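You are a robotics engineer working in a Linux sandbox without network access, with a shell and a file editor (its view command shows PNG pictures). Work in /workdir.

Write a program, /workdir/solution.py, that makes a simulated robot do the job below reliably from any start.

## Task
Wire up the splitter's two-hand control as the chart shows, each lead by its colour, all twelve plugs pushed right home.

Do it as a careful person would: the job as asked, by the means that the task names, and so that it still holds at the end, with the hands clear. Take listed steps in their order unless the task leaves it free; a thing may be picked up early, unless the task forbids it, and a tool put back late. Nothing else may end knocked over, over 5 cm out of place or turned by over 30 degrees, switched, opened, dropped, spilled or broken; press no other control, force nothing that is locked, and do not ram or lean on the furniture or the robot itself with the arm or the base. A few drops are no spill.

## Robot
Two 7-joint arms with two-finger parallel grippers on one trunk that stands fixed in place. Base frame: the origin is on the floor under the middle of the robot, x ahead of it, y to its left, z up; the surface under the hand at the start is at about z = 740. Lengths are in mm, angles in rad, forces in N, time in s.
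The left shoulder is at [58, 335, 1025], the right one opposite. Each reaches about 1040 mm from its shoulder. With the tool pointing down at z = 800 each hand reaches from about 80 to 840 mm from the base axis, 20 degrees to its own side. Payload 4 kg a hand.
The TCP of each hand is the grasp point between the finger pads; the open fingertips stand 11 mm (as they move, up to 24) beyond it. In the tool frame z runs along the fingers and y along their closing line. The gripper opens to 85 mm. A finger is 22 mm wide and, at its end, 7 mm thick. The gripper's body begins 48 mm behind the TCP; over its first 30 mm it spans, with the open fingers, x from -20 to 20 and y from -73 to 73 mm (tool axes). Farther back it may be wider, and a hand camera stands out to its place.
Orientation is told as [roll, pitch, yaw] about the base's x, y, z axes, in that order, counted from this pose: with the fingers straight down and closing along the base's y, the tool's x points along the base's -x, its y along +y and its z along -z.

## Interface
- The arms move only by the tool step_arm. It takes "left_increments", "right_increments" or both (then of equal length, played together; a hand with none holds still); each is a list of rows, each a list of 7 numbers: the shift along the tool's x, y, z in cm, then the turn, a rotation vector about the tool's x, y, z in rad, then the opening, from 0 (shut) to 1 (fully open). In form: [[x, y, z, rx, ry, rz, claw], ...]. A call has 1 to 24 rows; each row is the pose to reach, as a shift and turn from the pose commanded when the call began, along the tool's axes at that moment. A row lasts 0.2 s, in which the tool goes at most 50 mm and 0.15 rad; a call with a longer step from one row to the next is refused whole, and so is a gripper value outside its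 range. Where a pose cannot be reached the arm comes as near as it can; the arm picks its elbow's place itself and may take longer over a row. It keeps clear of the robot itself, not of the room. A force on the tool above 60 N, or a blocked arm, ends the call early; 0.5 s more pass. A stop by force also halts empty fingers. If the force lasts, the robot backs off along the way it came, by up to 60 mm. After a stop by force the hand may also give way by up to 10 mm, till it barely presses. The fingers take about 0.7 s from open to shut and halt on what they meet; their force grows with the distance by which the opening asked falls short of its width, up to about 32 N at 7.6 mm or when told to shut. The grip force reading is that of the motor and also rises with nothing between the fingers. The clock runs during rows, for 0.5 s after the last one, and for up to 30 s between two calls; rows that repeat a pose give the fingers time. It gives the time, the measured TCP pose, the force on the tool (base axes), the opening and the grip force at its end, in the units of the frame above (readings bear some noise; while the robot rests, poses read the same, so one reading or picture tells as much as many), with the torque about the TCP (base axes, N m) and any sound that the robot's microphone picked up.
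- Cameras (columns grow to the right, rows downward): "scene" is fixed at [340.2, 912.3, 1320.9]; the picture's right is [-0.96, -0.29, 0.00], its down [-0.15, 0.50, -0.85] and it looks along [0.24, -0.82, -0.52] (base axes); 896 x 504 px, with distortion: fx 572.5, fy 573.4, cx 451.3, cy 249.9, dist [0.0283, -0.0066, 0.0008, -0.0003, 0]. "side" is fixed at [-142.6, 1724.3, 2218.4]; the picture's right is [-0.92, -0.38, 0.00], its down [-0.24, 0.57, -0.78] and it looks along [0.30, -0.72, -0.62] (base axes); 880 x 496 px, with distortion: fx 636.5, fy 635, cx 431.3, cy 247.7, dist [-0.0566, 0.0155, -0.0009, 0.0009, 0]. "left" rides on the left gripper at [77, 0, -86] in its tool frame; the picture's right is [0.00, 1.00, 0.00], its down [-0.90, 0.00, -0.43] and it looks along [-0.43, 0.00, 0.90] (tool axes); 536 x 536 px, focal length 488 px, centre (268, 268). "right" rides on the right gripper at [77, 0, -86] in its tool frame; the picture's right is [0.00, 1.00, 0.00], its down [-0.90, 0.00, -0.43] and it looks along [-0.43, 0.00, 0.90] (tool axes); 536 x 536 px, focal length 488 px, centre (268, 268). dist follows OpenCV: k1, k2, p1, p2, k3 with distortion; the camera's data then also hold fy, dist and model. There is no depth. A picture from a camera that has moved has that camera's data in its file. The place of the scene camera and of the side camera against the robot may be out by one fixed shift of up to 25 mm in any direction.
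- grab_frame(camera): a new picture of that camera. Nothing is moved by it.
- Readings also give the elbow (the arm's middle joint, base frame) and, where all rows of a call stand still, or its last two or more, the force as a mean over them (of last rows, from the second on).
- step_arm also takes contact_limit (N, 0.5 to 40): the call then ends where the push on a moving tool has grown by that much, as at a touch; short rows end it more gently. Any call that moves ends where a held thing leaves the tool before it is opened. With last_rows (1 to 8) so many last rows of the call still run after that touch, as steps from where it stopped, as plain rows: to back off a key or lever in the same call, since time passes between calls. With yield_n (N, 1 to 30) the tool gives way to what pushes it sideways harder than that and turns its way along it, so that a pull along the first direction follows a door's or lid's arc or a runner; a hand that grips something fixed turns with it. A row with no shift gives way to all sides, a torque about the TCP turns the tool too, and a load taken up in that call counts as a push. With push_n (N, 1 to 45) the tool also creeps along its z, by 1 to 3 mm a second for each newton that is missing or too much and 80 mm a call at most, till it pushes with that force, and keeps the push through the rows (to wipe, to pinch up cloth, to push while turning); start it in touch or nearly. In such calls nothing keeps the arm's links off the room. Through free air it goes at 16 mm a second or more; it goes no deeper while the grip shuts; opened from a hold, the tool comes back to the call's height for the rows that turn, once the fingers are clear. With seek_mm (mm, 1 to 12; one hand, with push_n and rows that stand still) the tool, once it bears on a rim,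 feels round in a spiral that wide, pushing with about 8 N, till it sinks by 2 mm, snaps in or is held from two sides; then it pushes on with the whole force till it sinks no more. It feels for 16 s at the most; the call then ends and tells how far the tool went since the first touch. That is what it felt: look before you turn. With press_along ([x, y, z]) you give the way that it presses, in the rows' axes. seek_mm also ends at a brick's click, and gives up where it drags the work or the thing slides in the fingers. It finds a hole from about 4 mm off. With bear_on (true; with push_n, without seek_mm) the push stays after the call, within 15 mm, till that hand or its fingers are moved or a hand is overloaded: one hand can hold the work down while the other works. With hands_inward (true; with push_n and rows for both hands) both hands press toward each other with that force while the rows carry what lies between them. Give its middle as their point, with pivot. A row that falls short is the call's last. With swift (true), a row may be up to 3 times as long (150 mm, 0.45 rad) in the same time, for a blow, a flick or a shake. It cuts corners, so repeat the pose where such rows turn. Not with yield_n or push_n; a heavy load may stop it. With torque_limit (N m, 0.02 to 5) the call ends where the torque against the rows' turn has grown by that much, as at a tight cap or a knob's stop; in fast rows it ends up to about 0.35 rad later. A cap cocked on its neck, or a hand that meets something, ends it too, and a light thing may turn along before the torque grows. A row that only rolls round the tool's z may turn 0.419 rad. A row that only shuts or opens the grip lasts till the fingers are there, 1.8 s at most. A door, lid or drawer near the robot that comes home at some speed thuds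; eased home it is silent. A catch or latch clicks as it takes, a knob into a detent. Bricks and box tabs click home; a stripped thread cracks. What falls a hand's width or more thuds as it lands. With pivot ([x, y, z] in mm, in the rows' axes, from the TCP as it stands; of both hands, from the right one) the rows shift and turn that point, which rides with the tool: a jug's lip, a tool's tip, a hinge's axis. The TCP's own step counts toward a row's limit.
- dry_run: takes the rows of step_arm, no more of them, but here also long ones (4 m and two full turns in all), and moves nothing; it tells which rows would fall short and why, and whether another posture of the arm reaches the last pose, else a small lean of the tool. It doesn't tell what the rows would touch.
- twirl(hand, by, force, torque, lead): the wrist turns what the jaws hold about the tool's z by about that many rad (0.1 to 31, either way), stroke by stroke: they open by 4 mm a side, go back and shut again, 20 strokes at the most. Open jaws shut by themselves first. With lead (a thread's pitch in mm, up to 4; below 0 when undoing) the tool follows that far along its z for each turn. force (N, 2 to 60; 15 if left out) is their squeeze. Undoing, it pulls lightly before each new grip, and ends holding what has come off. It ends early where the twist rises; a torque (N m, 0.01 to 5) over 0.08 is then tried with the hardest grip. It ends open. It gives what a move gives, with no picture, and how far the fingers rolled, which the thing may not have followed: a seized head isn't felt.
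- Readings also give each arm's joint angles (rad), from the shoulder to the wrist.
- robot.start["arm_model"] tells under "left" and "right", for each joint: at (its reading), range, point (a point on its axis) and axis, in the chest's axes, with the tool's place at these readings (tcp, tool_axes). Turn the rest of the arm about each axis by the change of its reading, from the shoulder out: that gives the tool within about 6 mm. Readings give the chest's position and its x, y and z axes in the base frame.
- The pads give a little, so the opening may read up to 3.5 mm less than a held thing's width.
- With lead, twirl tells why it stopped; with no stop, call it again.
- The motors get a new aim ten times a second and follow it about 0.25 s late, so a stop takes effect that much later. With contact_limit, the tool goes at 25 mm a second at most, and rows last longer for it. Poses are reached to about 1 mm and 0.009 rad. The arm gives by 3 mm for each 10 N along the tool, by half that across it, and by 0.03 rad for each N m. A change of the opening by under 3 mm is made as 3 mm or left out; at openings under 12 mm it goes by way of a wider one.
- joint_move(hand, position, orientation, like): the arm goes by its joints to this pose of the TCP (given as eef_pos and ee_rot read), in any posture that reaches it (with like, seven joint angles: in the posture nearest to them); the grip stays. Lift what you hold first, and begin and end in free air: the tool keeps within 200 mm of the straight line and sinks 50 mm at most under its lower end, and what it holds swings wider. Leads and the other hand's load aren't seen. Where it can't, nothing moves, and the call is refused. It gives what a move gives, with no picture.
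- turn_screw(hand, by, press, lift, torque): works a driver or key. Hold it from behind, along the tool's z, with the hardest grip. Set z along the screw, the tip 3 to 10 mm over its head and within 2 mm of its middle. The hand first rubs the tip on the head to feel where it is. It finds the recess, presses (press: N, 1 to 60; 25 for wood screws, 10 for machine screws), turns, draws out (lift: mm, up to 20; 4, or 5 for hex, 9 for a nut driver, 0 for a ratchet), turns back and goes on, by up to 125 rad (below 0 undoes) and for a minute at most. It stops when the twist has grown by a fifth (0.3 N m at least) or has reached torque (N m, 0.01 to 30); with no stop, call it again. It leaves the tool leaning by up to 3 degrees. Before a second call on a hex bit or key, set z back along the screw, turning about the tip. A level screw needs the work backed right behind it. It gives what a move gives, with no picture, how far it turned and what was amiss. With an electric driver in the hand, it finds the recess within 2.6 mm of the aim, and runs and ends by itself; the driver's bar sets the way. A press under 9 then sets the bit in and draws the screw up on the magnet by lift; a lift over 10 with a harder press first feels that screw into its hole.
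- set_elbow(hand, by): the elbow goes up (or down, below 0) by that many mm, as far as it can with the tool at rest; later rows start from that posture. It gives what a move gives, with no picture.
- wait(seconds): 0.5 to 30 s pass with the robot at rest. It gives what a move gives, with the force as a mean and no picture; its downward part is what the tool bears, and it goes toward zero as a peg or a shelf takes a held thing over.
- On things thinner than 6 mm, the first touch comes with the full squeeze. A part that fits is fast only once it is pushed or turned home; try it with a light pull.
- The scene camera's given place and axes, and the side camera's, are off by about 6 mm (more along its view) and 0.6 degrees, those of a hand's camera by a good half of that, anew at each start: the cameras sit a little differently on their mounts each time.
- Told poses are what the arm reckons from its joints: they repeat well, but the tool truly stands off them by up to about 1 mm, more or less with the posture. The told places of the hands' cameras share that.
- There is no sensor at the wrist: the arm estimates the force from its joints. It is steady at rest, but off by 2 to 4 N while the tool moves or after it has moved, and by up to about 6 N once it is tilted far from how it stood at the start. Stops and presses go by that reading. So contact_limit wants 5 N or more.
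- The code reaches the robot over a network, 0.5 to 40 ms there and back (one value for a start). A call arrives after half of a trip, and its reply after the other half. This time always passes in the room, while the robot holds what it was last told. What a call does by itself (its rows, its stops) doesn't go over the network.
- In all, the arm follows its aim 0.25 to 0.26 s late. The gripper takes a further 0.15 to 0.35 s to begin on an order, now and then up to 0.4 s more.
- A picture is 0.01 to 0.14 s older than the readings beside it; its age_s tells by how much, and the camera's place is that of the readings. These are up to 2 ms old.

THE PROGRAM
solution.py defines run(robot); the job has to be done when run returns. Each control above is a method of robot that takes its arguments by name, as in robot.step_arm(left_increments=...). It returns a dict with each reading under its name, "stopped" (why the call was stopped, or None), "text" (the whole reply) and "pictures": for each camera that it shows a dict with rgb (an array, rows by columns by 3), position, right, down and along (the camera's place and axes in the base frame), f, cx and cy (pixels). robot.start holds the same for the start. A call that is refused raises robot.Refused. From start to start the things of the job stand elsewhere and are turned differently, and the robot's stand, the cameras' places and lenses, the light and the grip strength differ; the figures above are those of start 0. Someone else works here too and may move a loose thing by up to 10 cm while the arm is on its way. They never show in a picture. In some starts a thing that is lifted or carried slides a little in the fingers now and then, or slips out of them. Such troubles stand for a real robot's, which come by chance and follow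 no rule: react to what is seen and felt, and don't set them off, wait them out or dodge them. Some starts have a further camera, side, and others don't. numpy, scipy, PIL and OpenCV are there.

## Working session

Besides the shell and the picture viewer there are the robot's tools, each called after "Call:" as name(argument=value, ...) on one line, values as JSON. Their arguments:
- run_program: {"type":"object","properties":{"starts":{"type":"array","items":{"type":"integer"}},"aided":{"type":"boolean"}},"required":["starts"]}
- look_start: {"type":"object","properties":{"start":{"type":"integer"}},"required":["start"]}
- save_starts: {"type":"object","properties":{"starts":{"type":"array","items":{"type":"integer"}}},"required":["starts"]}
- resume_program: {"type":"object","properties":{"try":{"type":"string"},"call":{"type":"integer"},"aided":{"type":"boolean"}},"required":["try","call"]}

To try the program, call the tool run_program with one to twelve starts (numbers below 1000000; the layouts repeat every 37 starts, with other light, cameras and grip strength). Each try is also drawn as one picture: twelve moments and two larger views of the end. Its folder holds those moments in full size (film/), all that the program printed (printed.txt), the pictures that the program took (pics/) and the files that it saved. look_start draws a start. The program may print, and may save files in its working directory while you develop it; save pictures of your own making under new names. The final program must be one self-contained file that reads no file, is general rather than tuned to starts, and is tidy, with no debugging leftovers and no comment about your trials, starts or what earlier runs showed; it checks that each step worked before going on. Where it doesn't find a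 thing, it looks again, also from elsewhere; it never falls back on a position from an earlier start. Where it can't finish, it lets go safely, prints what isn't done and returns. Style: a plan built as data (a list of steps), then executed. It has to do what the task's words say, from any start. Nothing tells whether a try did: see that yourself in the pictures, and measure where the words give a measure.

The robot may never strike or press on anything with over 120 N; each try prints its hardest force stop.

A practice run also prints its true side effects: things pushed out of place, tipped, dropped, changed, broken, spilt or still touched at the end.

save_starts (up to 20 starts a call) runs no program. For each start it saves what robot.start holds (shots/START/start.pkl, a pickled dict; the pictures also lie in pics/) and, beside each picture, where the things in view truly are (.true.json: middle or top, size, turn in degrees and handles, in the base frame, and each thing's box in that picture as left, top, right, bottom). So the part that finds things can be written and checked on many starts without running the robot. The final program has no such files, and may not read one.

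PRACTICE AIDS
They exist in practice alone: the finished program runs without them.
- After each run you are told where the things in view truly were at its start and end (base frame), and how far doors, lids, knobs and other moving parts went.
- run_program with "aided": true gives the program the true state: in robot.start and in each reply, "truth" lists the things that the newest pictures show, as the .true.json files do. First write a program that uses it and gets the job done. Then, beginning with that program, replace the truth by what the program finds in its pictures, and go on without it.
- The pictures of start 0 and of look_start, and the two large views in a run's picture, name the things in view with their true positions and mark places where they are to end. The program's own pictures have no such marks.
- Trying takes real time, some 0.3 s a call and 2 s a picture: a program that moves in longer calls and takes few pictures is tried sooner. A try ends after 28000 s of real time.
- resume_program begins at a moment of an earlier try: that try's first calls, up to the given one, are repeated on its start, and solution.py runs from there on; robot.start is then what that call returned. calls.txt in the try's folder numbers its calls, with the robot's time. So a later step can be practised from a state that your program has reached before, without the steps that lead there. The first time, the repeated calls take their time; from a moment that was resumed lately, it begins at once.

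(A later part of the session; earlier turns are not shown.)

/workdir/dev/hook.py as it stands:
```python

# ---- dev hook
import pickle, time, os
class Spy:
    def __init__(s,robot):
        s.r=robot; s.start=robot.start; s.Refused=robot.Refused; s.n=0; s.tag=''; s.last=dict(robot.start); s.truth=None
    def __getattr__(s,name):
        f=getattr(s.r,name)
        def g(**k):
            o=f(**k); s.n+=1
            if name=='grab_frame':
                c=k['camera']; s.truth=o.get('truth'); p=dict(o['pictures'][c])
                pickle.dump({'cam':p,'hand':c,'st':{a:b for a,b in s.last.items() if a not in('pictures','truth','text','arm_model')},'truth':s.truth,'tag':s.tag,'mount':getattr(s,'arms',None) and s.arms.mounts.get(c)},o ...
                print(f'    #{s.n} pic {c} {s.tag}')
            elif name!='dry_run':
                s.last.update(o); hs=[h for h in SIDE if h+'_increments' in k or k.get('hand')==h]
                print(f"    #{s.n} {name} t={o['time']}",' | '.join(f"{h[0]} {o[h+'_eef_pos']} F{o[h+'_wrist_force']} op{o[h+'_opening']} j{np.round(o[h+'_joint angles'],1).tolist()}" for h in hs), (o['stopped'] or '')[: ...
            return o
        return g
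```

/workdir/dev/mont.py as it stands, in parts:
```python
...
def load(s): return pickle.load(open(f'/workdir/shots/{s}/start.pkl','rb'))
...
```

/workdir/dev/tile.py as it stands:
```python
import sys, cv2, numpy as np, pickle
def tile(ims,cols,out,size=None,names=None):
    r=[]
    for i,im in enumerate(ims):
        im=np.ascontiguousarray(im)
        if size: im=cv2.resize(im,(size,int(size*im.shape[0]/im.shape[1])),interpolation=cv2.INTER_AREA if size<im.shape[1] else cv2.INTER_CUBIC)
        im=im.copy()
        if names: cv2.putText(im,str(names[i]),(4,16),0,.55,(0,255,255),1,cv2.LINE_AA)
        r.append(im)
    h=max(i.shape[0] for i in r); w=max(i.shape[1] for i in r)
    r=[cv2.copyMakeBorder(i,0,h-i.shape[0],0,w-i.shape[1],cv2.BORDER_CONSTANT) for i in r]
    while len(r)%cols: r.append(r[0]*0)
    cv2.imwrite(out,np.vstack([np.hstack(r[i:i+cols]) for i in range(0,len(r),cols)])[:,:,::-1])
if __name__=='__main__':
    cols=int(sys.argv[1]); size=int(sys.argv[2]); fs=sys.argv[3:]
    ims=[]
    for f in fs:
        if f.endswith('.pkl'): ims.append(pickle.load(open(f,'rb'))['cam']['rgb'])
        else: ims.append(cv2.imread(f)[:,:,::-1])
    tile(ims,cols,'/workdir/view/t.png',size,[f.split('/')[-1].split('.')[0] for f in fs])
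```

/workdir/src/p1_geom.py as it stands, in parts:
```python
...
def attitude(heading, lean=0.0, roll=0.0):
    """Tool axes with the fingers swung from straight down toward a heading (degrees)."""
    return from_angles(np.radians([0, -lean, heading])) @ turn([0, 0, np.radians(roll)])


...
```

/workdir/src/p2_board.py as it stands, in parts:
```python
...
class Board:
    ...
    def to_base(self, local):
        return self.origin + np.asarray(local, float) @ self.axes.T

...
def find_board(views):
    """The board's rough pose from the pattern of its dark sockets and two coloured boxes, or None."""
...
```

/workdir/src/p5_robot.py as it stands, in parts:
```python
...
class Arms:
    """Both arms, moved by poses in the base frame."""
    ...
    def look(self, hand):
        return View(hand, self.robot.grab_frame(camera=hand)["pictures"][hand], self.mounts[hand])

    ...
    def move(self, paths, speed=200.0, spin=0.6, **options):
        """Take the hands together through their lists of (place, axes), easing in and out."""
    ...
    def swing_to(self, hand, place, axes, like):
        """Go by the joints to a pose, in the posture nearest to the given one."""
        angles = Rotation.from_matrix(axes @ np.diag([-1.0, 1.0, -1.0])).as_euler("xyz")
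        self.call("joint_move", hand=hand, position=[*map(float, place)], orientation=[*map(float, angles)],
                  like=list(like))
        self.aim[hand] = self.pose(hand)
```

View /workdir/start0/pics/000_scene.png

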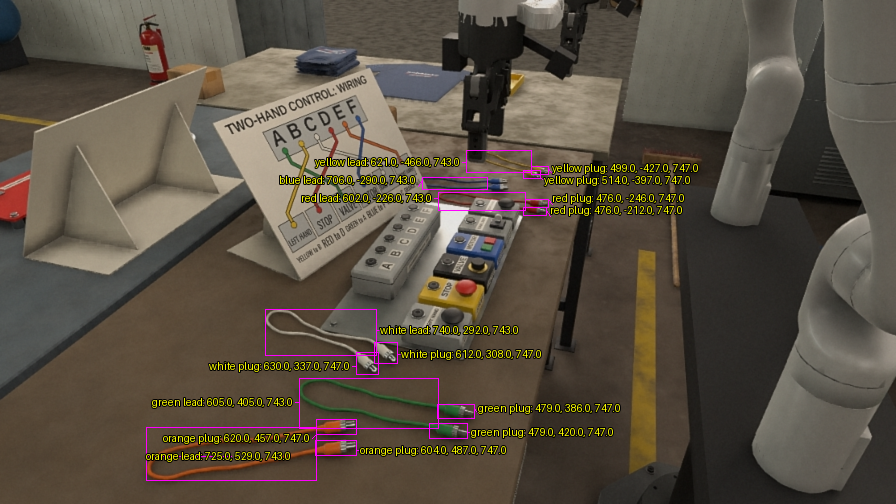

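```bash
cd /workdir && python dev/tile.py 2 536 start0/pics/000_left.png start0/pics/000_right.png && cat shots/0/*.true.json | head -c 3000; ls shots/0 runs/008_start0 runs/009_start0; python -c "
import pickle;d=pickle.load(open('shots/0/start.pkl','rb'));print(d.keys());print(d['arm_model']['left'])"
```

```text
runs/008_start0:
calls.txt
end.pkl
film
film.png
left0.pkl
left1.pkl
left2.pkl
left3.pkl
lefts.pkl
pics
printed.txt
right0.pkl
right1.pkl
right2.pkl
right3.pkl
rights.pkl
solution.py
sw.pkl

runs/009_start0:
calls.txt
film
film.png
i-2.5_0_25.pkl
i0_0_21.pkl
i0_0_25.pkl
i0_0_29.pkl
i0_2.5_25.pkl
i2.5_0_25.pkl
pics
printed.txt
solution.py

shots/0:
pics
start.pkl
dict_keys(['stopped', 'text', 'time', 'left_eef_pos', 'left_ee_rot', 'left_wrist_force', 'left_torque', 'left_opening', 'left_finger_force', 'left_joint angles', 'left_elbow', 'right_eef_pos', 'right_ee_rot', 'right_wrist_force', 'right_torque', 'right_opening', 'right_finger_force', 'right_joint angles', 'right_elbow', 'chest position', 'chest axes', 'pictures', 'arm_model'])
{'at': [-0.34174, 0.40527, -0.82572, 1.3844, 0.29514, 1.4776, 2.67245], 'range': [[-3.05433, 3.05433], [-2.19911, 2.19911], [-3.05433, 3.05433], [0.03491, 2.53073], [-3.05433, 3.05433], [-2.04204, 2.04204], [-3.05433, 3.05433]], 'point': [[60.0, 330.0, -128.4], [58.2, 335.1, 0.0], [134.2, 368.9, 193.3], [209.7, 391.1, 388.5], [392.2, 291.7, 371.1], [486.1, 243.7, 361.4], [486.2, 243.5, 193.9]], 'axis': [[0.0, 0.0, -1.0], [-0.3351, 0.9422, 0.0], [0.3714, 0.1321, 0.919], [0.4092, 0.8652, -0.2897], [0.8878, -0.4508, -0.0923], [0.4528, 0.8916, -0.0001], [0.0007, -0.0004, -1.0]], 'slides': [False, False, False, False, False, False, False], 'tcp': [486.3, 243.5, 51.9], 'tool_axes': [[-1.0, 0.0007, -0.0007], [0.0007, 1.0, -0.0004], [0.0007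, -0.0004, -1.0]]}cat: 'shots/0/*.true.json': No such file or directory
```

View /workdir/view/t.png

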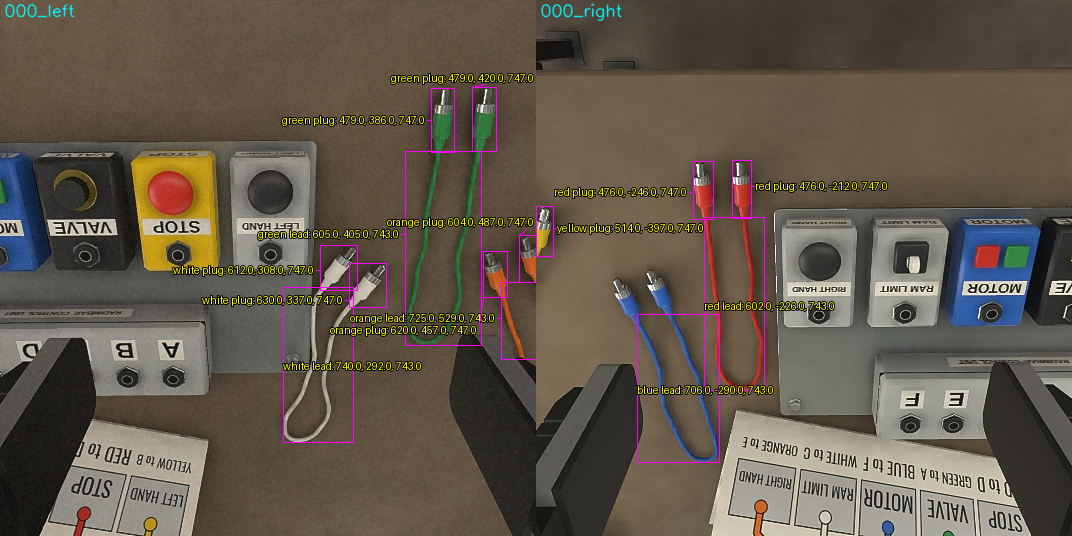

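```bash
cd /workdir && tail -45 runs/008_start0/solution.py; cut -c1-210 runs/008_start0/printed.txt; ls runs/008_start0/film
```

```text
                p,R=s.cmd[h]
                args[h+'_increments']=[[*map(float,R.T@(q-p)/10),*map(float,Rot.from_matrix(R.T@Q).as_rotvec()),s.claw[h]] for q,Q in seq[h][a:a+24]]
                s.cmd[h]=seq[h][a:a+24][-1]
            o=s.upd(s.r.step_arm(**args,**kw))
            if o['stopped']: break
        for h in seq:
            if not quiet: s.show(h,'go')
            if o['stopped'] or 'push_n' in kw or 'yield_n' in kw: s.cmd[h]=s.pose(h)
        return o
    def grip(s,h,mm):
        s.claw[h]=mm/85; return s.go(**{h:s.cmd[h]})
    def wait(s,t): return s.upd(s.r.wait(seconds=t))
    def pic(s,c,name):
        o=s.r.grab_frame(camera=c); p=dict(o['pictures'][c])
        pickle.dump({'cam':p,'st':{k:v for k,v in s.st.items() if k not in('pictures',)},'truth':o.get('truth')},open(f'{name}.pkl','wb'))
        return p
    def plugs(s,name,cam='side'):
        o=s.r.grab_frame(camera=cam); out=[]
        for t in o['truth']:
            if t['name']==name+' plug': out.append((np.array(t['centre']),t['yaw'],t['tilt']))
        out.sort(key=lambda p:p[0][2]); print('   T',[(p.tolist(),y,t) for p,y,t in out]); return out
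X=np.array([450,0.]); LEAN=25; HZ=1280
def holder(h,z=HZ):
    R=att(-50*SIDE[h],50); return np.r_[X,z]-unit(R[:,2]*[1,1,0])*45,R
def take(b,h,col):
    R=att(-60*SIDE[h],LEAN); fw=unit(R[:,2]*[1,1,0])
    b.claw[h]=60/85
    b.go(**{h:(np.r_[X,930]-fw*130,R)}); b.wait(3); b.pic(h,h+'0'); b.pic('scene',h+'s')
    c=b.plugs(col)[0][0]; g=c+[0,0,3]-R[:,2]*14
    b.go(**{h:(g-fw*60,R)}); b.pic(h,h+'1'); c=b.plugs(col)[0][0]; g=c+[0,0,3]-R[:,2]*14
    b.go(**{h:(g,R)},v=80); b.pic(h,h+'2'); b.grip(h,0); b.pic(h,h+'3')
    c=b.plugs(col)[0][0]; p,R=b.pose(h); print('inhand',R.T@(c-p))
def run(robot):
    b=B(robot)
    P,Q='right','left'
    b.claw[P]=28/85; R=att(1)
    b.go(right=([481,-246,800],R)); b.go(right=([481,-246,765.5],R),v=50); b.grip(P,0)
    b.go(right=[([520,-246,900],R),([500,-200,1150],att(20,30)),holder(P)],left=([400,200,1000],att(-40,25)))
    take(b,Q,'red')
    b.go(left=[([440,110,1080],att(-55,40)),holder(Q)],right=[([440,-120,1100],att(50,50)),([450,-25,940],att(60,55))])
    b.pic('scene','sw'); b.plugs('red'); b.grip(P,60); b.plugs('red')
    p,R=b.cmd[P]; b.go(right=(p-unit(R[:,2]*[1,1,0])*80,R))
    take(b,P,'red')
    b.go(left=[([470,130,1100],att(-40,30)),([500,170,1000],att(-25,25))],right=[([450,-60,950],att(45,25)),([520,-70,980],att(25,25))])
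    b.pic('scene','end'); b.plugs('red')
go r t=2.6 at [ 481.2 -246.4  799.7] err [ 0.2 -0.4 -0.3] 0.005 F [-0.8, -0.6, 0.2] op 27.8 j [-0.16, 0.7, -0.52, 1.88, 0.52, 0.7, 2.49]  
go r t=4.1 at [ 481.2 -246.2  765.4] err [ 0.2 -0.2 -0.1] 0.002 F [0.0, -0.5, -0.9] op 27.8 j [-0.12, 0.77, -0.47, 1.9, 0.57, 0.61, 2.44]  
go r t=5.4 at [ 481.4 -246.1  765.5] err [ 0.4 -0.1  0. ] 0.002 F [0.1, -0.6, -0.8] op 14.4 j [-0.12, 0.77, -0.47, 1.9, 0.57, 0.61, 2.44]  
go r t=11.7 at [ 420.8  -34.4 1279.9] err [-0.3  0.1 -0.1] 0.004 F [2.0, -1.5, -1.6] op 14.4 j [-0.97, 0.48, -2.19, 1.6, 0.67, 0.99, 2.8]  
go l t=11.7 at [ 400.2  199.6 1000.6] err [ 0.2 -0.4  0.6] 0.004 F [1.3, 1.7, -1.0] op 85.1 j [-1.24, 0.4, -1.79, 2.15, 0.49, 0.69, 3.04]  
go l t=13.2 at [384.5 112.4 929.9] err [-0.5 -0.2 -0.1] 0.004 F [0.9, 1.2, 1.0] op 60.3 j [-0.65, 0.64, -1.51, 2.21, 0.94, 0.62, 2.77]  
   T [([492.0, 10.0, 892.0], 143.0, 5), ([428.0, -27.0, 1264.0], -40.0, 41)]
go l t=18.1 at [459.4  67.  907.1] err [ 0.4 -0.1 -0.6] 0.003 F [0.0, 0.9, -0.1] op 60.3 j [-0.39, 0.77, -1.29, 2.0, 1.03, 0.66, 2.78]  
   T [([490.0, 27.0, 892.0], 144.0, 2), ([428.0, -27.0, 1264.0], -40.0, 41)]
go l t=19.4 at [487.   32.  907.7] err [-0.  -0.1  0. ] 0.005 F [0.2, 1.7, -0.4] op 60.3 j [-0.28, 0.82, -1.24, 1.87, 1.03, 0.72, 2.78]  
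go l t=20.8 at [486.9  32.3 907.6] err [-0.1  0.2 -0.1] 0.005 F [0.0, 1.8, -0.4] op 14.4 j [-0.28, 0.82, -1.24, 1.87, 1.03, 0.72, 2.78]  
   T [([491.0, 25.0, 891.0], 143.0, 2), ([428.0, -27.0, 1264.0], -40.0, 41)]
inhand [-0.59656339 -0.16322873 18.58164332]
go l t=24.4 at [ 420.3   33.9 1280. ] err [-0.8 -0.6  0. ] 0.003 F [2.2, 3.2, -1.3] op 14.4 j [-0.92, 0.52, -2.2, 1.6, 0.75, 1.03, 2.74]  
go r t=24.4 at [449.9 -24.5 939.8] err [-0.1  0.5 -0.2] 0.003 F [0.9, -0.4, -1.2] op 14.4 j [-0.12, 0.48, -0.56, 2.36, 0.76, -0.53, 3.06]  
   T [([456.0, -15.0, 925.0], -30.0, 35), ([430.0, 22.0, 1268.0], 156.0, 27)]
go r t=25.9 at [450.1 -24.7 940.1] err [0.1 0.3 0.1] 0.002 F [0.9, -1.0, -1.6] op 59.9 j [-0.12, 0.48, -0.56, 2.36, 0.76, -0.53, 3.06]  
   T [([456.0, -2.0, 924.0], 101.0, 19), ([430.0, 23.0, 1268.0], 156.0, 27)]
go r t=27.2 at [410.1 -94.1 940.2] err [0.1 0.2 0.2] 0.004 F [1.7, -1.0, -1.1] op 59.9 j [-0.26, 0.38, -0.42, 2.52, 1.06, -0.69, 2.96]  
go r t=29.9 at [ 385.5 -112.1  929.4] err [ 0.5  0.5 -0.6] 0.006 F [0.8, -0.7, -1.5] op 59.9 j [0.16, 0.17, -0.24, 2.23, 2.6, -0.45, 1.11]  
   T [([450.0, 6.0, 921.0], 101.0, 19), ([430.0, 23.0, 1268.0], 156.0, 27)]
go r t=34.6 at [417.5 -51.  936.4] err [ 0.5  0.1 -0.3] 0.005 F [1.0, 0.2, -0.8] op 59.9 j [0.36, 0.26, -0.18, 2.06, 2.76, -0.46, 0.84]  
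   T [([450.0, 6.0, 921.0], 101.0, 19), ([430.0, 23.0, 1268.0], 156.0, 27)]
go r t=36.2 at [4.472e+02 9.000e-01 9.364e+02] err [ 0.2  0.  -0.3] 0.005 F [1.7, -0.9, -1.1] op 59.9 j [0.56, 0.36, -0.03, 1.91, 2.77, -0.51, 0.75]  
go r t=37.7 at [4.474e+02 8.000e-01 9.365e+02] err [ 0.4 -0.1 -0.2] 0.004 F [1.5, -1.0, -1.0] op 14.8 j [0.57, 0.36, -0.03, 1.91, 2.77, -0.5, 0.74]  
   T [([454.0, 12.0, 921.0], 110.0, 15), ([430.0, 23.0, 1268.0], 156.0, 27)]
inhand [-5.19862952 -0.15240149 19.54996227]
go l t=40.5 at [499.7 170.2 999.7] err [-0.3  0.2 -0.3] 0.006 F [-0.4, 0.8, 0.9] op 14.4 j [-0.68, 0.56, -1.47, 1.92, 0.91, 0.87, 2.42]  
go r t=40.5 at [521.  -70.5 979.8] err [ 1.  -0.5 -0.2] 0.003 F [1.4, -1.4, -1.6] op 14.8 j [0.96, 0.34, 0.56, 1.82, 2.85, -0.61, 0.17]  
   T [([532.0, -65.0, 964.0], 75.0, 15), ([507.0, 166.0, 983.0], 178.0, 2)]
00_0s.png
01_5s.png
02_12s.png
03_17s.png
04_24s.png
05_24s.png
06_24s.png
07_30s.png
08_33s.png
09_40s.png
10_40s.png
11_40s.png
```

View /workdir/runs/008_start0/film.png

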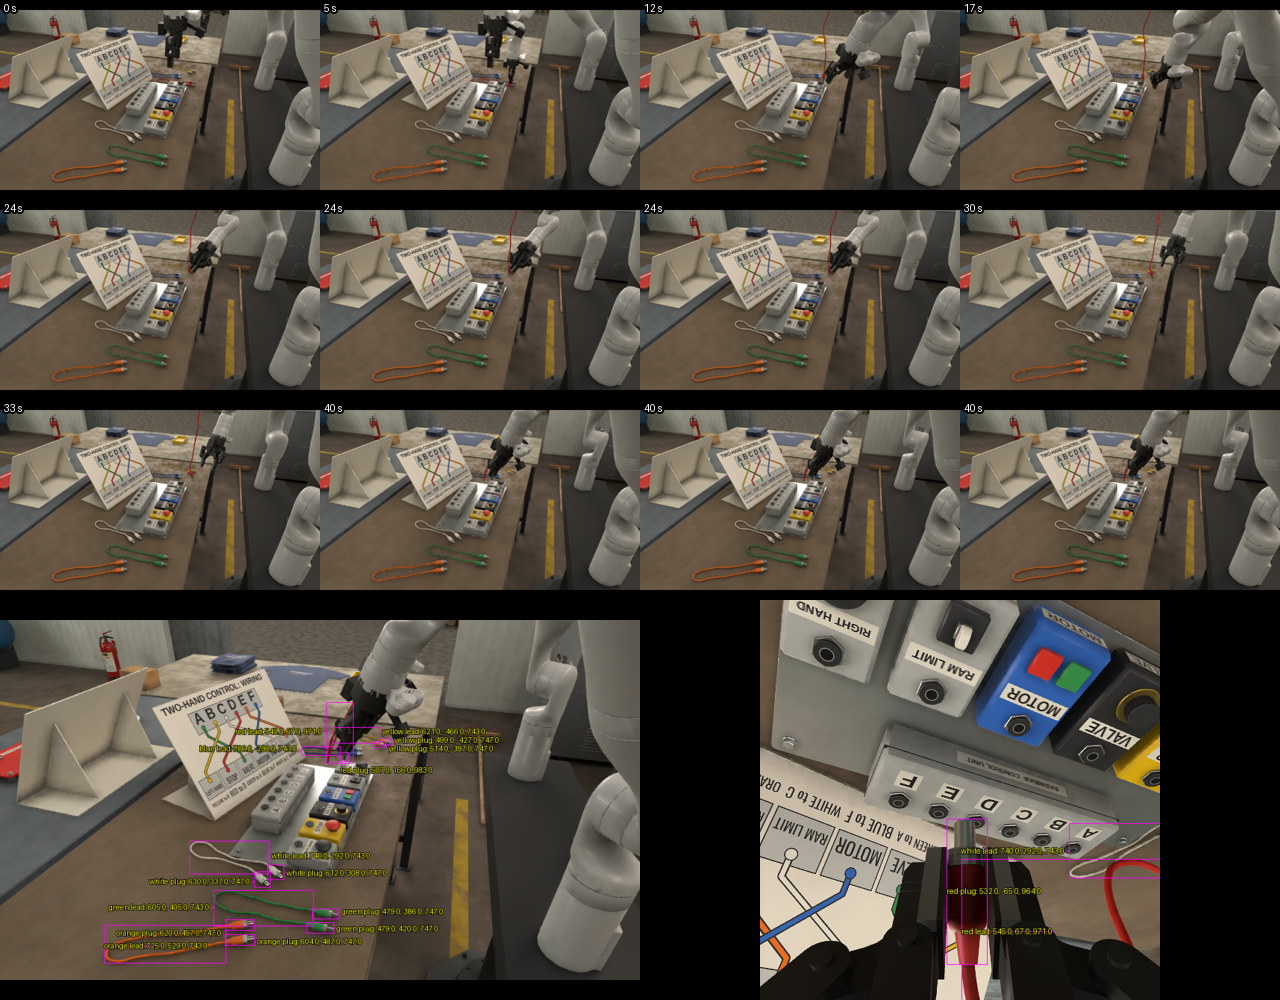

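```bash
cd /workdir && cat > dev/build.sh <<'E'
#!/bin/bash
# build.sh [main.py]  : dev build;  build.sh final : final
cd /workdir
if [ "$1" = final ]; then cat src/p*.py > solution.py; else cat src/p*.py dev/hook.py $1 > solution.py; fi
python -m py_compile solution.py && wc -l solution.py
E
chmod +x dev/build.sh
cat > dev/m_survey.py <<'E'

HOME_JOINTS=[-0.34,0.72,-1.47,1.39,0.72,1.64,2.11]
def run(robot):
    spy=Spy(robot); a=Arms(spy); spy.arms=a
    def both(f,tag):
        a.move({h:[f(s)] for h,s in SIDE.items()},speed=250)
        spy.tag=tag; return [a.look(h) for h in SIDE]
    for h,s in SIDE.items(): a.swing_to(h,[470,160*s,1060],attitude(0),HOME_JOINTS)
    spy.tag='home'; vs=[a.look(h) for h in SIDE]
    t=time.time(); b=find_board(vs); print('board',b and b.pose,time.time()-t)
    both(lambda s:(np.array([520,140*s,1150.]),attitude(-12*s,45)),'chart')
    if b:
        both(lambda s:(b.to_base([-20,150*s,190]),attitude(-15*s,25)),'c1')
        both(lambda s:(b.to_base([0,150*s,170]),attitude(-45*s,20)),'c2')
    both(lambda s:(np.array([470,280*s,1060.]),attitude(0,0)),'mid')
    both(lambda s:(np.array([470,430*s,1100.]),attitude(0,0)),'side')
E
dev/build.sh dev/m_survey.py
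```

```text
495 solution.py
```

Call:
run_program(starts=[1,2,3,5,8,11,15,18,22,26,33,34], aided=true)

```text
start 1: the program ran to its end; ended at 16 s after 19 calls; force stops 0; side effects: none; picture: runs/010_start1/film.png
truly, at the start (base frame, mm): green lead middle [578.0, 296.0, 743.0]; green plug middle [453.0, 317.0, 747.0], turned -92.0 degrees; green plug middle [451.0, 283.0, 747.0], turned -92.0 degrees; yellow lead middle [506.0, -473.0, 743.0]; yellow plug middle [381.0, -449.0, 747.0], turned -93.0 degrees; yellow plug middle [379.0, -483.0, 747.0], turned -93.0 degrees; white lead middle [625.0, 203.0, 745.0]; white plug middle [542.0, 230.0, 747.0], turned -99.0 degrees; white plug middle [536.0, 197.0, 747.0], turned -99.0 degrees; red lead middle [626.0, -330.0, 743.0]; red plug middle [502.0, -302.0, 747.0], turned -95.0 degrees; red plug middle [499.0, -336.0, 747.0], turned -95.0 degrees; orange lead middle [537.0, 425.0, 743.0]; orange plug middle [413.0, 399.0, 747.0], turned -71.0 degrees; orange plug middle [424.0, 367.0, 747.0], turned -71.0 degrees; blue lead middle [512.0, -360.0, 743.0]
truly, at the end (base frame, mm): green lead middle [578.0, 296.0, 743.0]; green plug middle [453.0, 317.0, 747.0], turned -92.0 degrees; green plug middle [451.0, 283.0, 747.0], turned -92.0 degrees; yellow lead middle [506.0, -473.0, 743.0]; yellow plug middle [381.0, -449.0, 747.0], turned -93.0 degrees; yellow plug middle [379.0, -483.0, 747.0], turned -93.0 degrees; white lead middle [625.0, 203.0, 745.0]; white plug middle [542.0, 230.0, 747.0], turned -99.0 degrees; white plug middle [536.0, 197.0, 747.0], turned -99.0 degrees; red lead middle [626.0, -330.0, 743.0]; red plug middle [502.0, -302.0, 747.0], turned -95.0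 degrees; red plug middle [499.0, -336.0, 747.0], turned -95.0 degrees; orange lead middle [537.0, 425.0, 743.0]; orange plug middle [413.0, 399.0, 747.0], turned -71.0 degrees; orange plug middle [424.0, 367.0, 747.0], turned -71.0 degrees; blue lead middle [512.0, -360.0, 743.0]
    #1 joint_move t=2.9 l [469.7, 160.0, 1059.7] F[-1.6, 0.0, 1.1] op85.3 j[-0.3, 0.7, -1.4, 1.4, 0.7, 1.6, 2.1]  
    #2 joint_move t=4.6 r [470.0, -159.8, 1060.3] F[0.4, 0.9, -0.4] op85.3 j[-0.3, 0.7, -1.4, 1.4, 0.7, 1.6, 2.1]  
    #3 pic left home
    #4 pic right home
board [ 5.2600000e+02 -4.8000000e+01  7.4000000e+02 -3.4906585e-02] 0.9629573822021484
    #5 step_arm t=8.0 l [519.8, 140.0, 1149.9] F[-0.3, -0.5, 1.6] op85.3 j[-0.8, 0.4, -1.8, 1.8, 1.1, 1.0, 2.0] | r [520.4, -140.6, 1149.2] F[0.5, 2.4, -2.3] op85.3 j[-0.8, 0.4, -1.8, 1.8, 1.1, 1.0, 2.0]  
    #6 pic left chart
    #7 pic right chart
    #8 step_arm t=10.0 l [511.6, 102.5, 929.7] F[-0.4, 0.2, 1.4] op85.3 j[-0.3, 0.7, -1.3, 1.9, 1.2, 0.9, 1.8] | r [500.8, -196.9, 929.9] F[-1.6, 1.8, -0.9] op85.3 j[-0.6, 0.7, -1.4, 2.1, 1.2, 0.9, 2.0]  
    #9 pic left c1
    #10 pic right c1
    #11 step_arm t=11.8 l [532.0, 102.2, 910.1] F[-0.3, 0.1, 1.5] op85.3 j[-0.4, 0.9, -1.4, 1.8, 1.2, 1.0, 2.6] | r [521.2, -197.7, 909.8] F[1.8, 0.5, 0.0] op85.3 j[-0.7, 1.0, -1.5, 1.9, 1.2, 1.0, 2.7]  
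    #12 pic left c2
    #13 pic right c2
    #14 step_arm t=14.3 l [470.0, 280.3, 1061.1] F[-1.6, -0.8, 1.3] op85.3 j[-0.7, 0.6, -1.5, 1.5, 0.6, 1.6, 2.4] | r [470.1, -280.0, 1059.9] F[0.5, 1.3, -0.5] op85.3 j[-0.7, 0.7, -1.5, 1.5, 0.6, 1.6, 2.4]  
    #15 pic left mid
    #16 pic right mid
    #17 step_arm t=15.8 l [468.5, 430.2, 1101.1] F[-1.1, -0.3, 1.2] op85.3 j[-1.0, 0.7, -1.6, 1.4, 0.7, 1.7, 2.7] | r [470.5, -430.9, 1098.6] F[0.5, 0.8, -0.2] op85.3 j[-1.0, 0.7, -1.6, 1.4, 0.7, 1.7, 2.7]  
    #18 pic left side
    #19 pic right side

start 2: the program ran to its end; ended at 15 s after 19 calls; force stops 0; side effects: none; picture: runs/010_start2/film.png
truly, at the start (base frame, mm): green lead middle [695.0, 259.0, 743.0]; green plug middle [578.0, 308.0, 747.0], turned -105.0 degrees; green plug middle [569.0, 275.0, 747.0], turned -105.0 degrees; yellow lead middle [733.0, -490.0, 743.0]; yellow plug middle [618.0, -545.0, 747.0], turned -57.0 degrees; yellow plug middle [636.0, -574.0, 747.0], turned -57.0 degrees; white lead middle [546.0, 168.0, 768.0]; white plug middle [446.0, 232.0, 747.0], turned -113.0 degrees; white plug middle [432.0, 201.0, 747.0], turned -113.0 degrees; red lead middle [631.0, -328.0, 744.0]; red plug middle [509.0, -299.0, 747.0], turned -96.0 degrees; red plug middle [503.0, -323.0, 747.0], turned -94.0 degrees; orange lead middle [562.0, 327.0, 743.0]; orange plug middle [469.0, 314.0, 747.0], turned -127.0 degrees; orange plug middle [448.0, 287.0, 747.0], turned -127.0 degrees; blue lead middle [586.0, -361.0, 743.0]
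truly, at the end (base frame, mm): green lead middle [695.0, 259.0, 743.0]; green plug middle [578.0, 308.0, 747.0], turned -105.0 degrees; green plug middle [569.0, 275.0, 747.0], turned -105.0 degrees; yellow lead middle [733.0, -490.0, 743.0]; yellow plug middle [618.0, -545.0, 747.0], turned -57.0 degrees; yellow plug middle [636.0, -574.0, 747.0], turned -57.0 degrees; white lead middle [546.0, 168.0, 768.0]; white plug middle [446.0, 232.0, 747.0], turned -113.0 degrees; white plug middle [432.0, 201.0, 747.0], turned -113.0 degrees; red lead middle [631.0, -328.0, 744.0]; red plug middle [509.0, -299.0, 747.0], turned -96.0 degrees; red plug middle [503.0, -323.0, 747.0], turned -94.0 degrees; orange lead middle [562.0, 327.0, 743.0]; orange plug middle [469.0, 314.0, 747.0], turned -127.0 degrees; orange plug middle [448.0, 287.0, 747.0], turned -127.0 degrees; blue lead middle [586.0, -361.0, 743.0]
    #1 joint_move t=2.1 l [469.7, 160.0, 1059.7] F[0.0, 0.9, 1.3] op85.0 j[-0.3, 0.7, -1.4, 1.4, 0.7, 1.6, 2.1]  
    #2 joint_move t=3.8 r [469.9, -159.5, 1059.4] F[-0.3, -0.3, -2.3] op85.0 j[-0.3, 0.7, -1.4, 1.4, 0.7, 1.6, 2.1]  
    #3 pic left home
    #4 pic right home
board [ 5.80000000e+02 -5.00000000e+01  7.40000000e+02 -1.74532925e-02] 0.8046979904174805
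    #5 step_arm t=6.9 l [519.9, 140.2, 1150.0] F[-0.2, 0.9, 0.5] op85.0 j[-0.8, 0.4, -1.8, 1.8, 1.1, 1.0, 2.0] | r [520.3, -140.5, 1150.2] F[0.1, 0.3, -0.9] op85.0 j[-0.8, 0.4, -1.8, 1.8, 1.1, 1.0, 2.0]  
    #6 pic left chart
    #7 pic right chart
    #8 step_arm t=8.8 l [562.9, 99.5, 929.9] F[0.1, 1.1, 2.4] op85.0 j[-0.2, 0.8, -1.2, 1.8, 1.3, 1.0, 2.0] | r [557.2, -200.4, 929.9] F[-0.9, 0.2, -0.8] op85.0 j[-0.6, 0.8, -1.4, 1.9, 1.3, 0.9, 2.1]  
    #9 pic left c1
    #10 pic right c1
    #11 step_arm t=10.6 l [582.9, 99.8, 910.0] F[0.4, -0.4, 0.8] op85.0 j[-0.4, 1.0, -1.4, 1.6, 1.2, 1.1, 2.7] | r [577.5, -200.2, 909.8] F[-0.1, 1.0, -1.1] op85.0 j[-0.6, 1.0, -1.5, 1.7, 1.1, 1.1, 2.9]  
    #12 pic left c2
    #13 pic right c2
    #14 step_arm t=13.1 l [470.4, 280.2, 1060.4] F[-0.4, 1.0, 0.3] op85.0 j[-0.7, 0.6, -1.5, 1.5, 0.6, 1.6, 2.4] | r [470.3, -280.1, 1060.8] F[0.3, 0.4, -1.7] op85.0 j[-0.7, 0.7, -1.5, 1.5, 0.6, 1.6, 2.4]  
    #15 pic left mid
    #16 pic right mid
    #17 step_arm t=14.6 l [470.3, 430.7, 1100.0] F[1.3, 1.7, 1.3] op85.0 j[-1.0, 0.7, -1.6, 1.4, 0.7, 1.7, 2.7] | r [470.3, -431.5, 1100.3] F[0.0, 1.4, -0.5] op85.0 j[-1.0, 0.7, -1.6, 1.3, 0.7, 1.7, 2.7]  
    #18 pic left side
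    #19 pic right side

start 3: the program ran to its end; ended at 16 s after 19 calls; force stops 0; side effects: none; picture: runs/010_start3/film.png
truly, at the start (base frame, mm): green lead middle [559.0, 343.0, 744.0]; green plug middle [437.0, 364.0, 747.0], turned -89.0 degrees; green plug middle [428.0, 331.0, 747.0], turned -92.0 degrees; yellow lead middle [623.0, -478.0, 743.0]; yellow plug middle [510.0, -418.0, 747.0], turned -110.0 degrees; yellow plug middle [498.0, -450.0, 747.0], turned -110.0 degrees; white lead middle [519.0, 274.0, 743.0]; white plug middle [396.0, 233.0, 747.0], turned -57.0 degrees; white plug middle [415.0, 205.0, 747.0], turned -57.0 degrees; red lead middle [496.0, -271.0, 744.0]; red plug middle [397.0, -190.0, 747.0], turned -116.0 degrees; red plug middle [382.0, -220.0, 747.0], turned -116.0 degrees; orange lead middle [557.0, 392.0, 744.0]; orange plug middle [437.0, 438.0, 747.0], turned -104.0 degrees; orange plug middle [432.0, 405.0, 747.0], turned -102.0 degrees; blue lead middle [549.0, -407.0, 743.0]
truly, at the end (base frame, mm): green lead middle [559.0, 343.0, 744.0]; green plug middle [437.0, 364.0, 747.0], turned -89.0 degrees; green plug middle [428.0, 331.0, 747.0], turned -92.0 degrees; yellow lead middle [623.0, -478.0, 743.0]; yellow plug middle [510.0, -418.0, 747.0], turned -110.0 degrees; yellow plug middle [498.0, -450.0, 747.0], turned -110.0 degrees; white lead middle [519.0, 274.0, 743.0]; white plug middle [396.0, 233.0, 747.0], turned -57.0 degrees; white plug middle [415.0, 205.0, 747.0], turned -57.0 degrees; red lead middle [496.0, -271.0, 744.0]; red plug middle [397.0, -190.0, 747.0], turned -116.0 degrees; red plug middle [382.0, -220.0, 747.0], turned -116.0 degrees; orange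 lead middle [557.0, 392.0, 744.0]; orange plug middle [437.0, 438.0, 747.0], turned -104.0 degrees; orange plug middle [432.0, 405.0, 747.0], turned -102.0 degrees; blue lead middle [549.0, -407.0, 743.0]
    #1 joint_move t=2.9 l [470.0, 160.1, 1059.8] F[0.2, -0.7, 0.8] op85.3 j[-0.3, 0.7, -1.4, 1.4, 0.7, 1.6, 2.1]  
    #2 joint_move t=4.8 r [470.1, -159.8, 1060.2] F[0.4, -0.1, -0.5] op85.3 j[-0.3, 0.7, -1.4, 1.4, 0.7, 1.6, 2.1]  
    #3 pic left home
    #4 pic right home
board [5.30000000e+02 2.00000000e+00 7.40000000e+02 1.74532925e-02] 0.513042688369751
    #5 step_arm t=7.9 l [519.7, 139.8, 1150.1] F[0.5, -0.5, 0.6] op85.3 j[-0.8, 0.4, -1.8, 1.8, 1.1, 1.0, 2.0] | r [520.3, -140.0, 1149.3] F[-1.5, -0.1, -0.7] op85.3 j[-0.8, 0.4, -1.8, 1.8, 1.1, 1.0, 2.0]  
    #6 pic left chart
    #7 pic right chart
    #8 step_arm t=9.7 l [507.5, 151.9, 930.1] F[0.5, 0.0, 1.5] op85.3 j[-0.4, 0.7, -1.3, 2.0, 1.2, 0.9, 1.9] | r [511.7, -147.7, 928.7] F[0.1, 0.7, 0.2] op85.3 j[-0.4, 0.7, -1.3, 2.0, 1.2, 0.9, 1.9]  
    #9 pic left c1
    #10 pic right c1
    #11 step_arm t=11.5 l [527.9, 152.3, 910.3] F[0.7, -0.8, 1.0] op85.3 j[-0.5, 0.9, -1.4, 1.9, 1.2, 1.0, 2.7] | r [532.2, -147.6, 909.6] F[-0.4, -0.3, -1.0] op85.3 j[-0.5, 1.0, -1.5, 1.8, 1.2, 1.0, 2.7]  
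    #12 pic left c2
    #13 pic right c2
    #14 step_arm t=14.0 l [469.8, 279.7, 1060.9] F[1.1, -1.4, -0.1] op85.3 j[-0.7, 0.6, -1.5, 1.5, 0.6, 1.6, 2.4] | r [469.2, -280.2, 1059.9] F[-0.7, 2.9, 0.0] op85.3 j[-0.7, 0.6, -1.5, 1.5, 0.6, 1.6, 2.4]  
    #15 pic left mid
    #16 pic right mid
    #17 step_arm t=15.6 l [468.8, 430.2, 1101.2] F[0.5, -1.7, -0.1] op85.3 j[-1.0, 0.7, -1.6, 1.4, 0.7, 1.7, 2.7] | r [470.1, -430.7, 1099.5] F[0.0, 1.2, -0.7] op85.3 j[-1.0, 0.7, -1.6, 1.4, 0.7, 1.7, 2.7]  
    #18 pic left side
    #19 pic right side

start 5: the program ran to its end; ended at 17 s after 19 calls; force stops 0; side effects: none; picture: runs/010_start5/film.png
truly, at the start (base frame, mm): green lead middle [615.0, 396.0, 743.0]; green plug middle [489.0, 415.0, 747.0], turned -91.0 degrees; green plug middle [489.0, 381.0, 747.0], turned -91.0 degrees; yellow lead middle [698.0, -440.0, 743.0]; yellow plug middle [577.0, -399.0, 747.0], turned -101.0 degrees; yellow plug middle [571.0, -432.0, 747.0], turned -101.0 degrees; white lead middle [533.0, 312.0, 743.0]; white plug middle [411.0, 340.0, 747.0], turned -102.0 degrees; white plug middle [404.0, 307.0, 747.0], turned -102.0 degrees; red lead middle [515.0, -234.0, 743.0]; red plug middle [406.0, -169.0, 747.0], turned -113.0 degrees; red plug middle [392.0, -200.0, 747.0], turned -113.0 degrees; orange lead middle [656.0, 579.0, 743.0]; orange plug middle [531.0, 554.0, 747.0], turned -71.0 degrees; orange plug middle [542.0, 522.0, 747.0], turned -71.0 degrees; blue lead middle [516.0, -312.0, 743.0]
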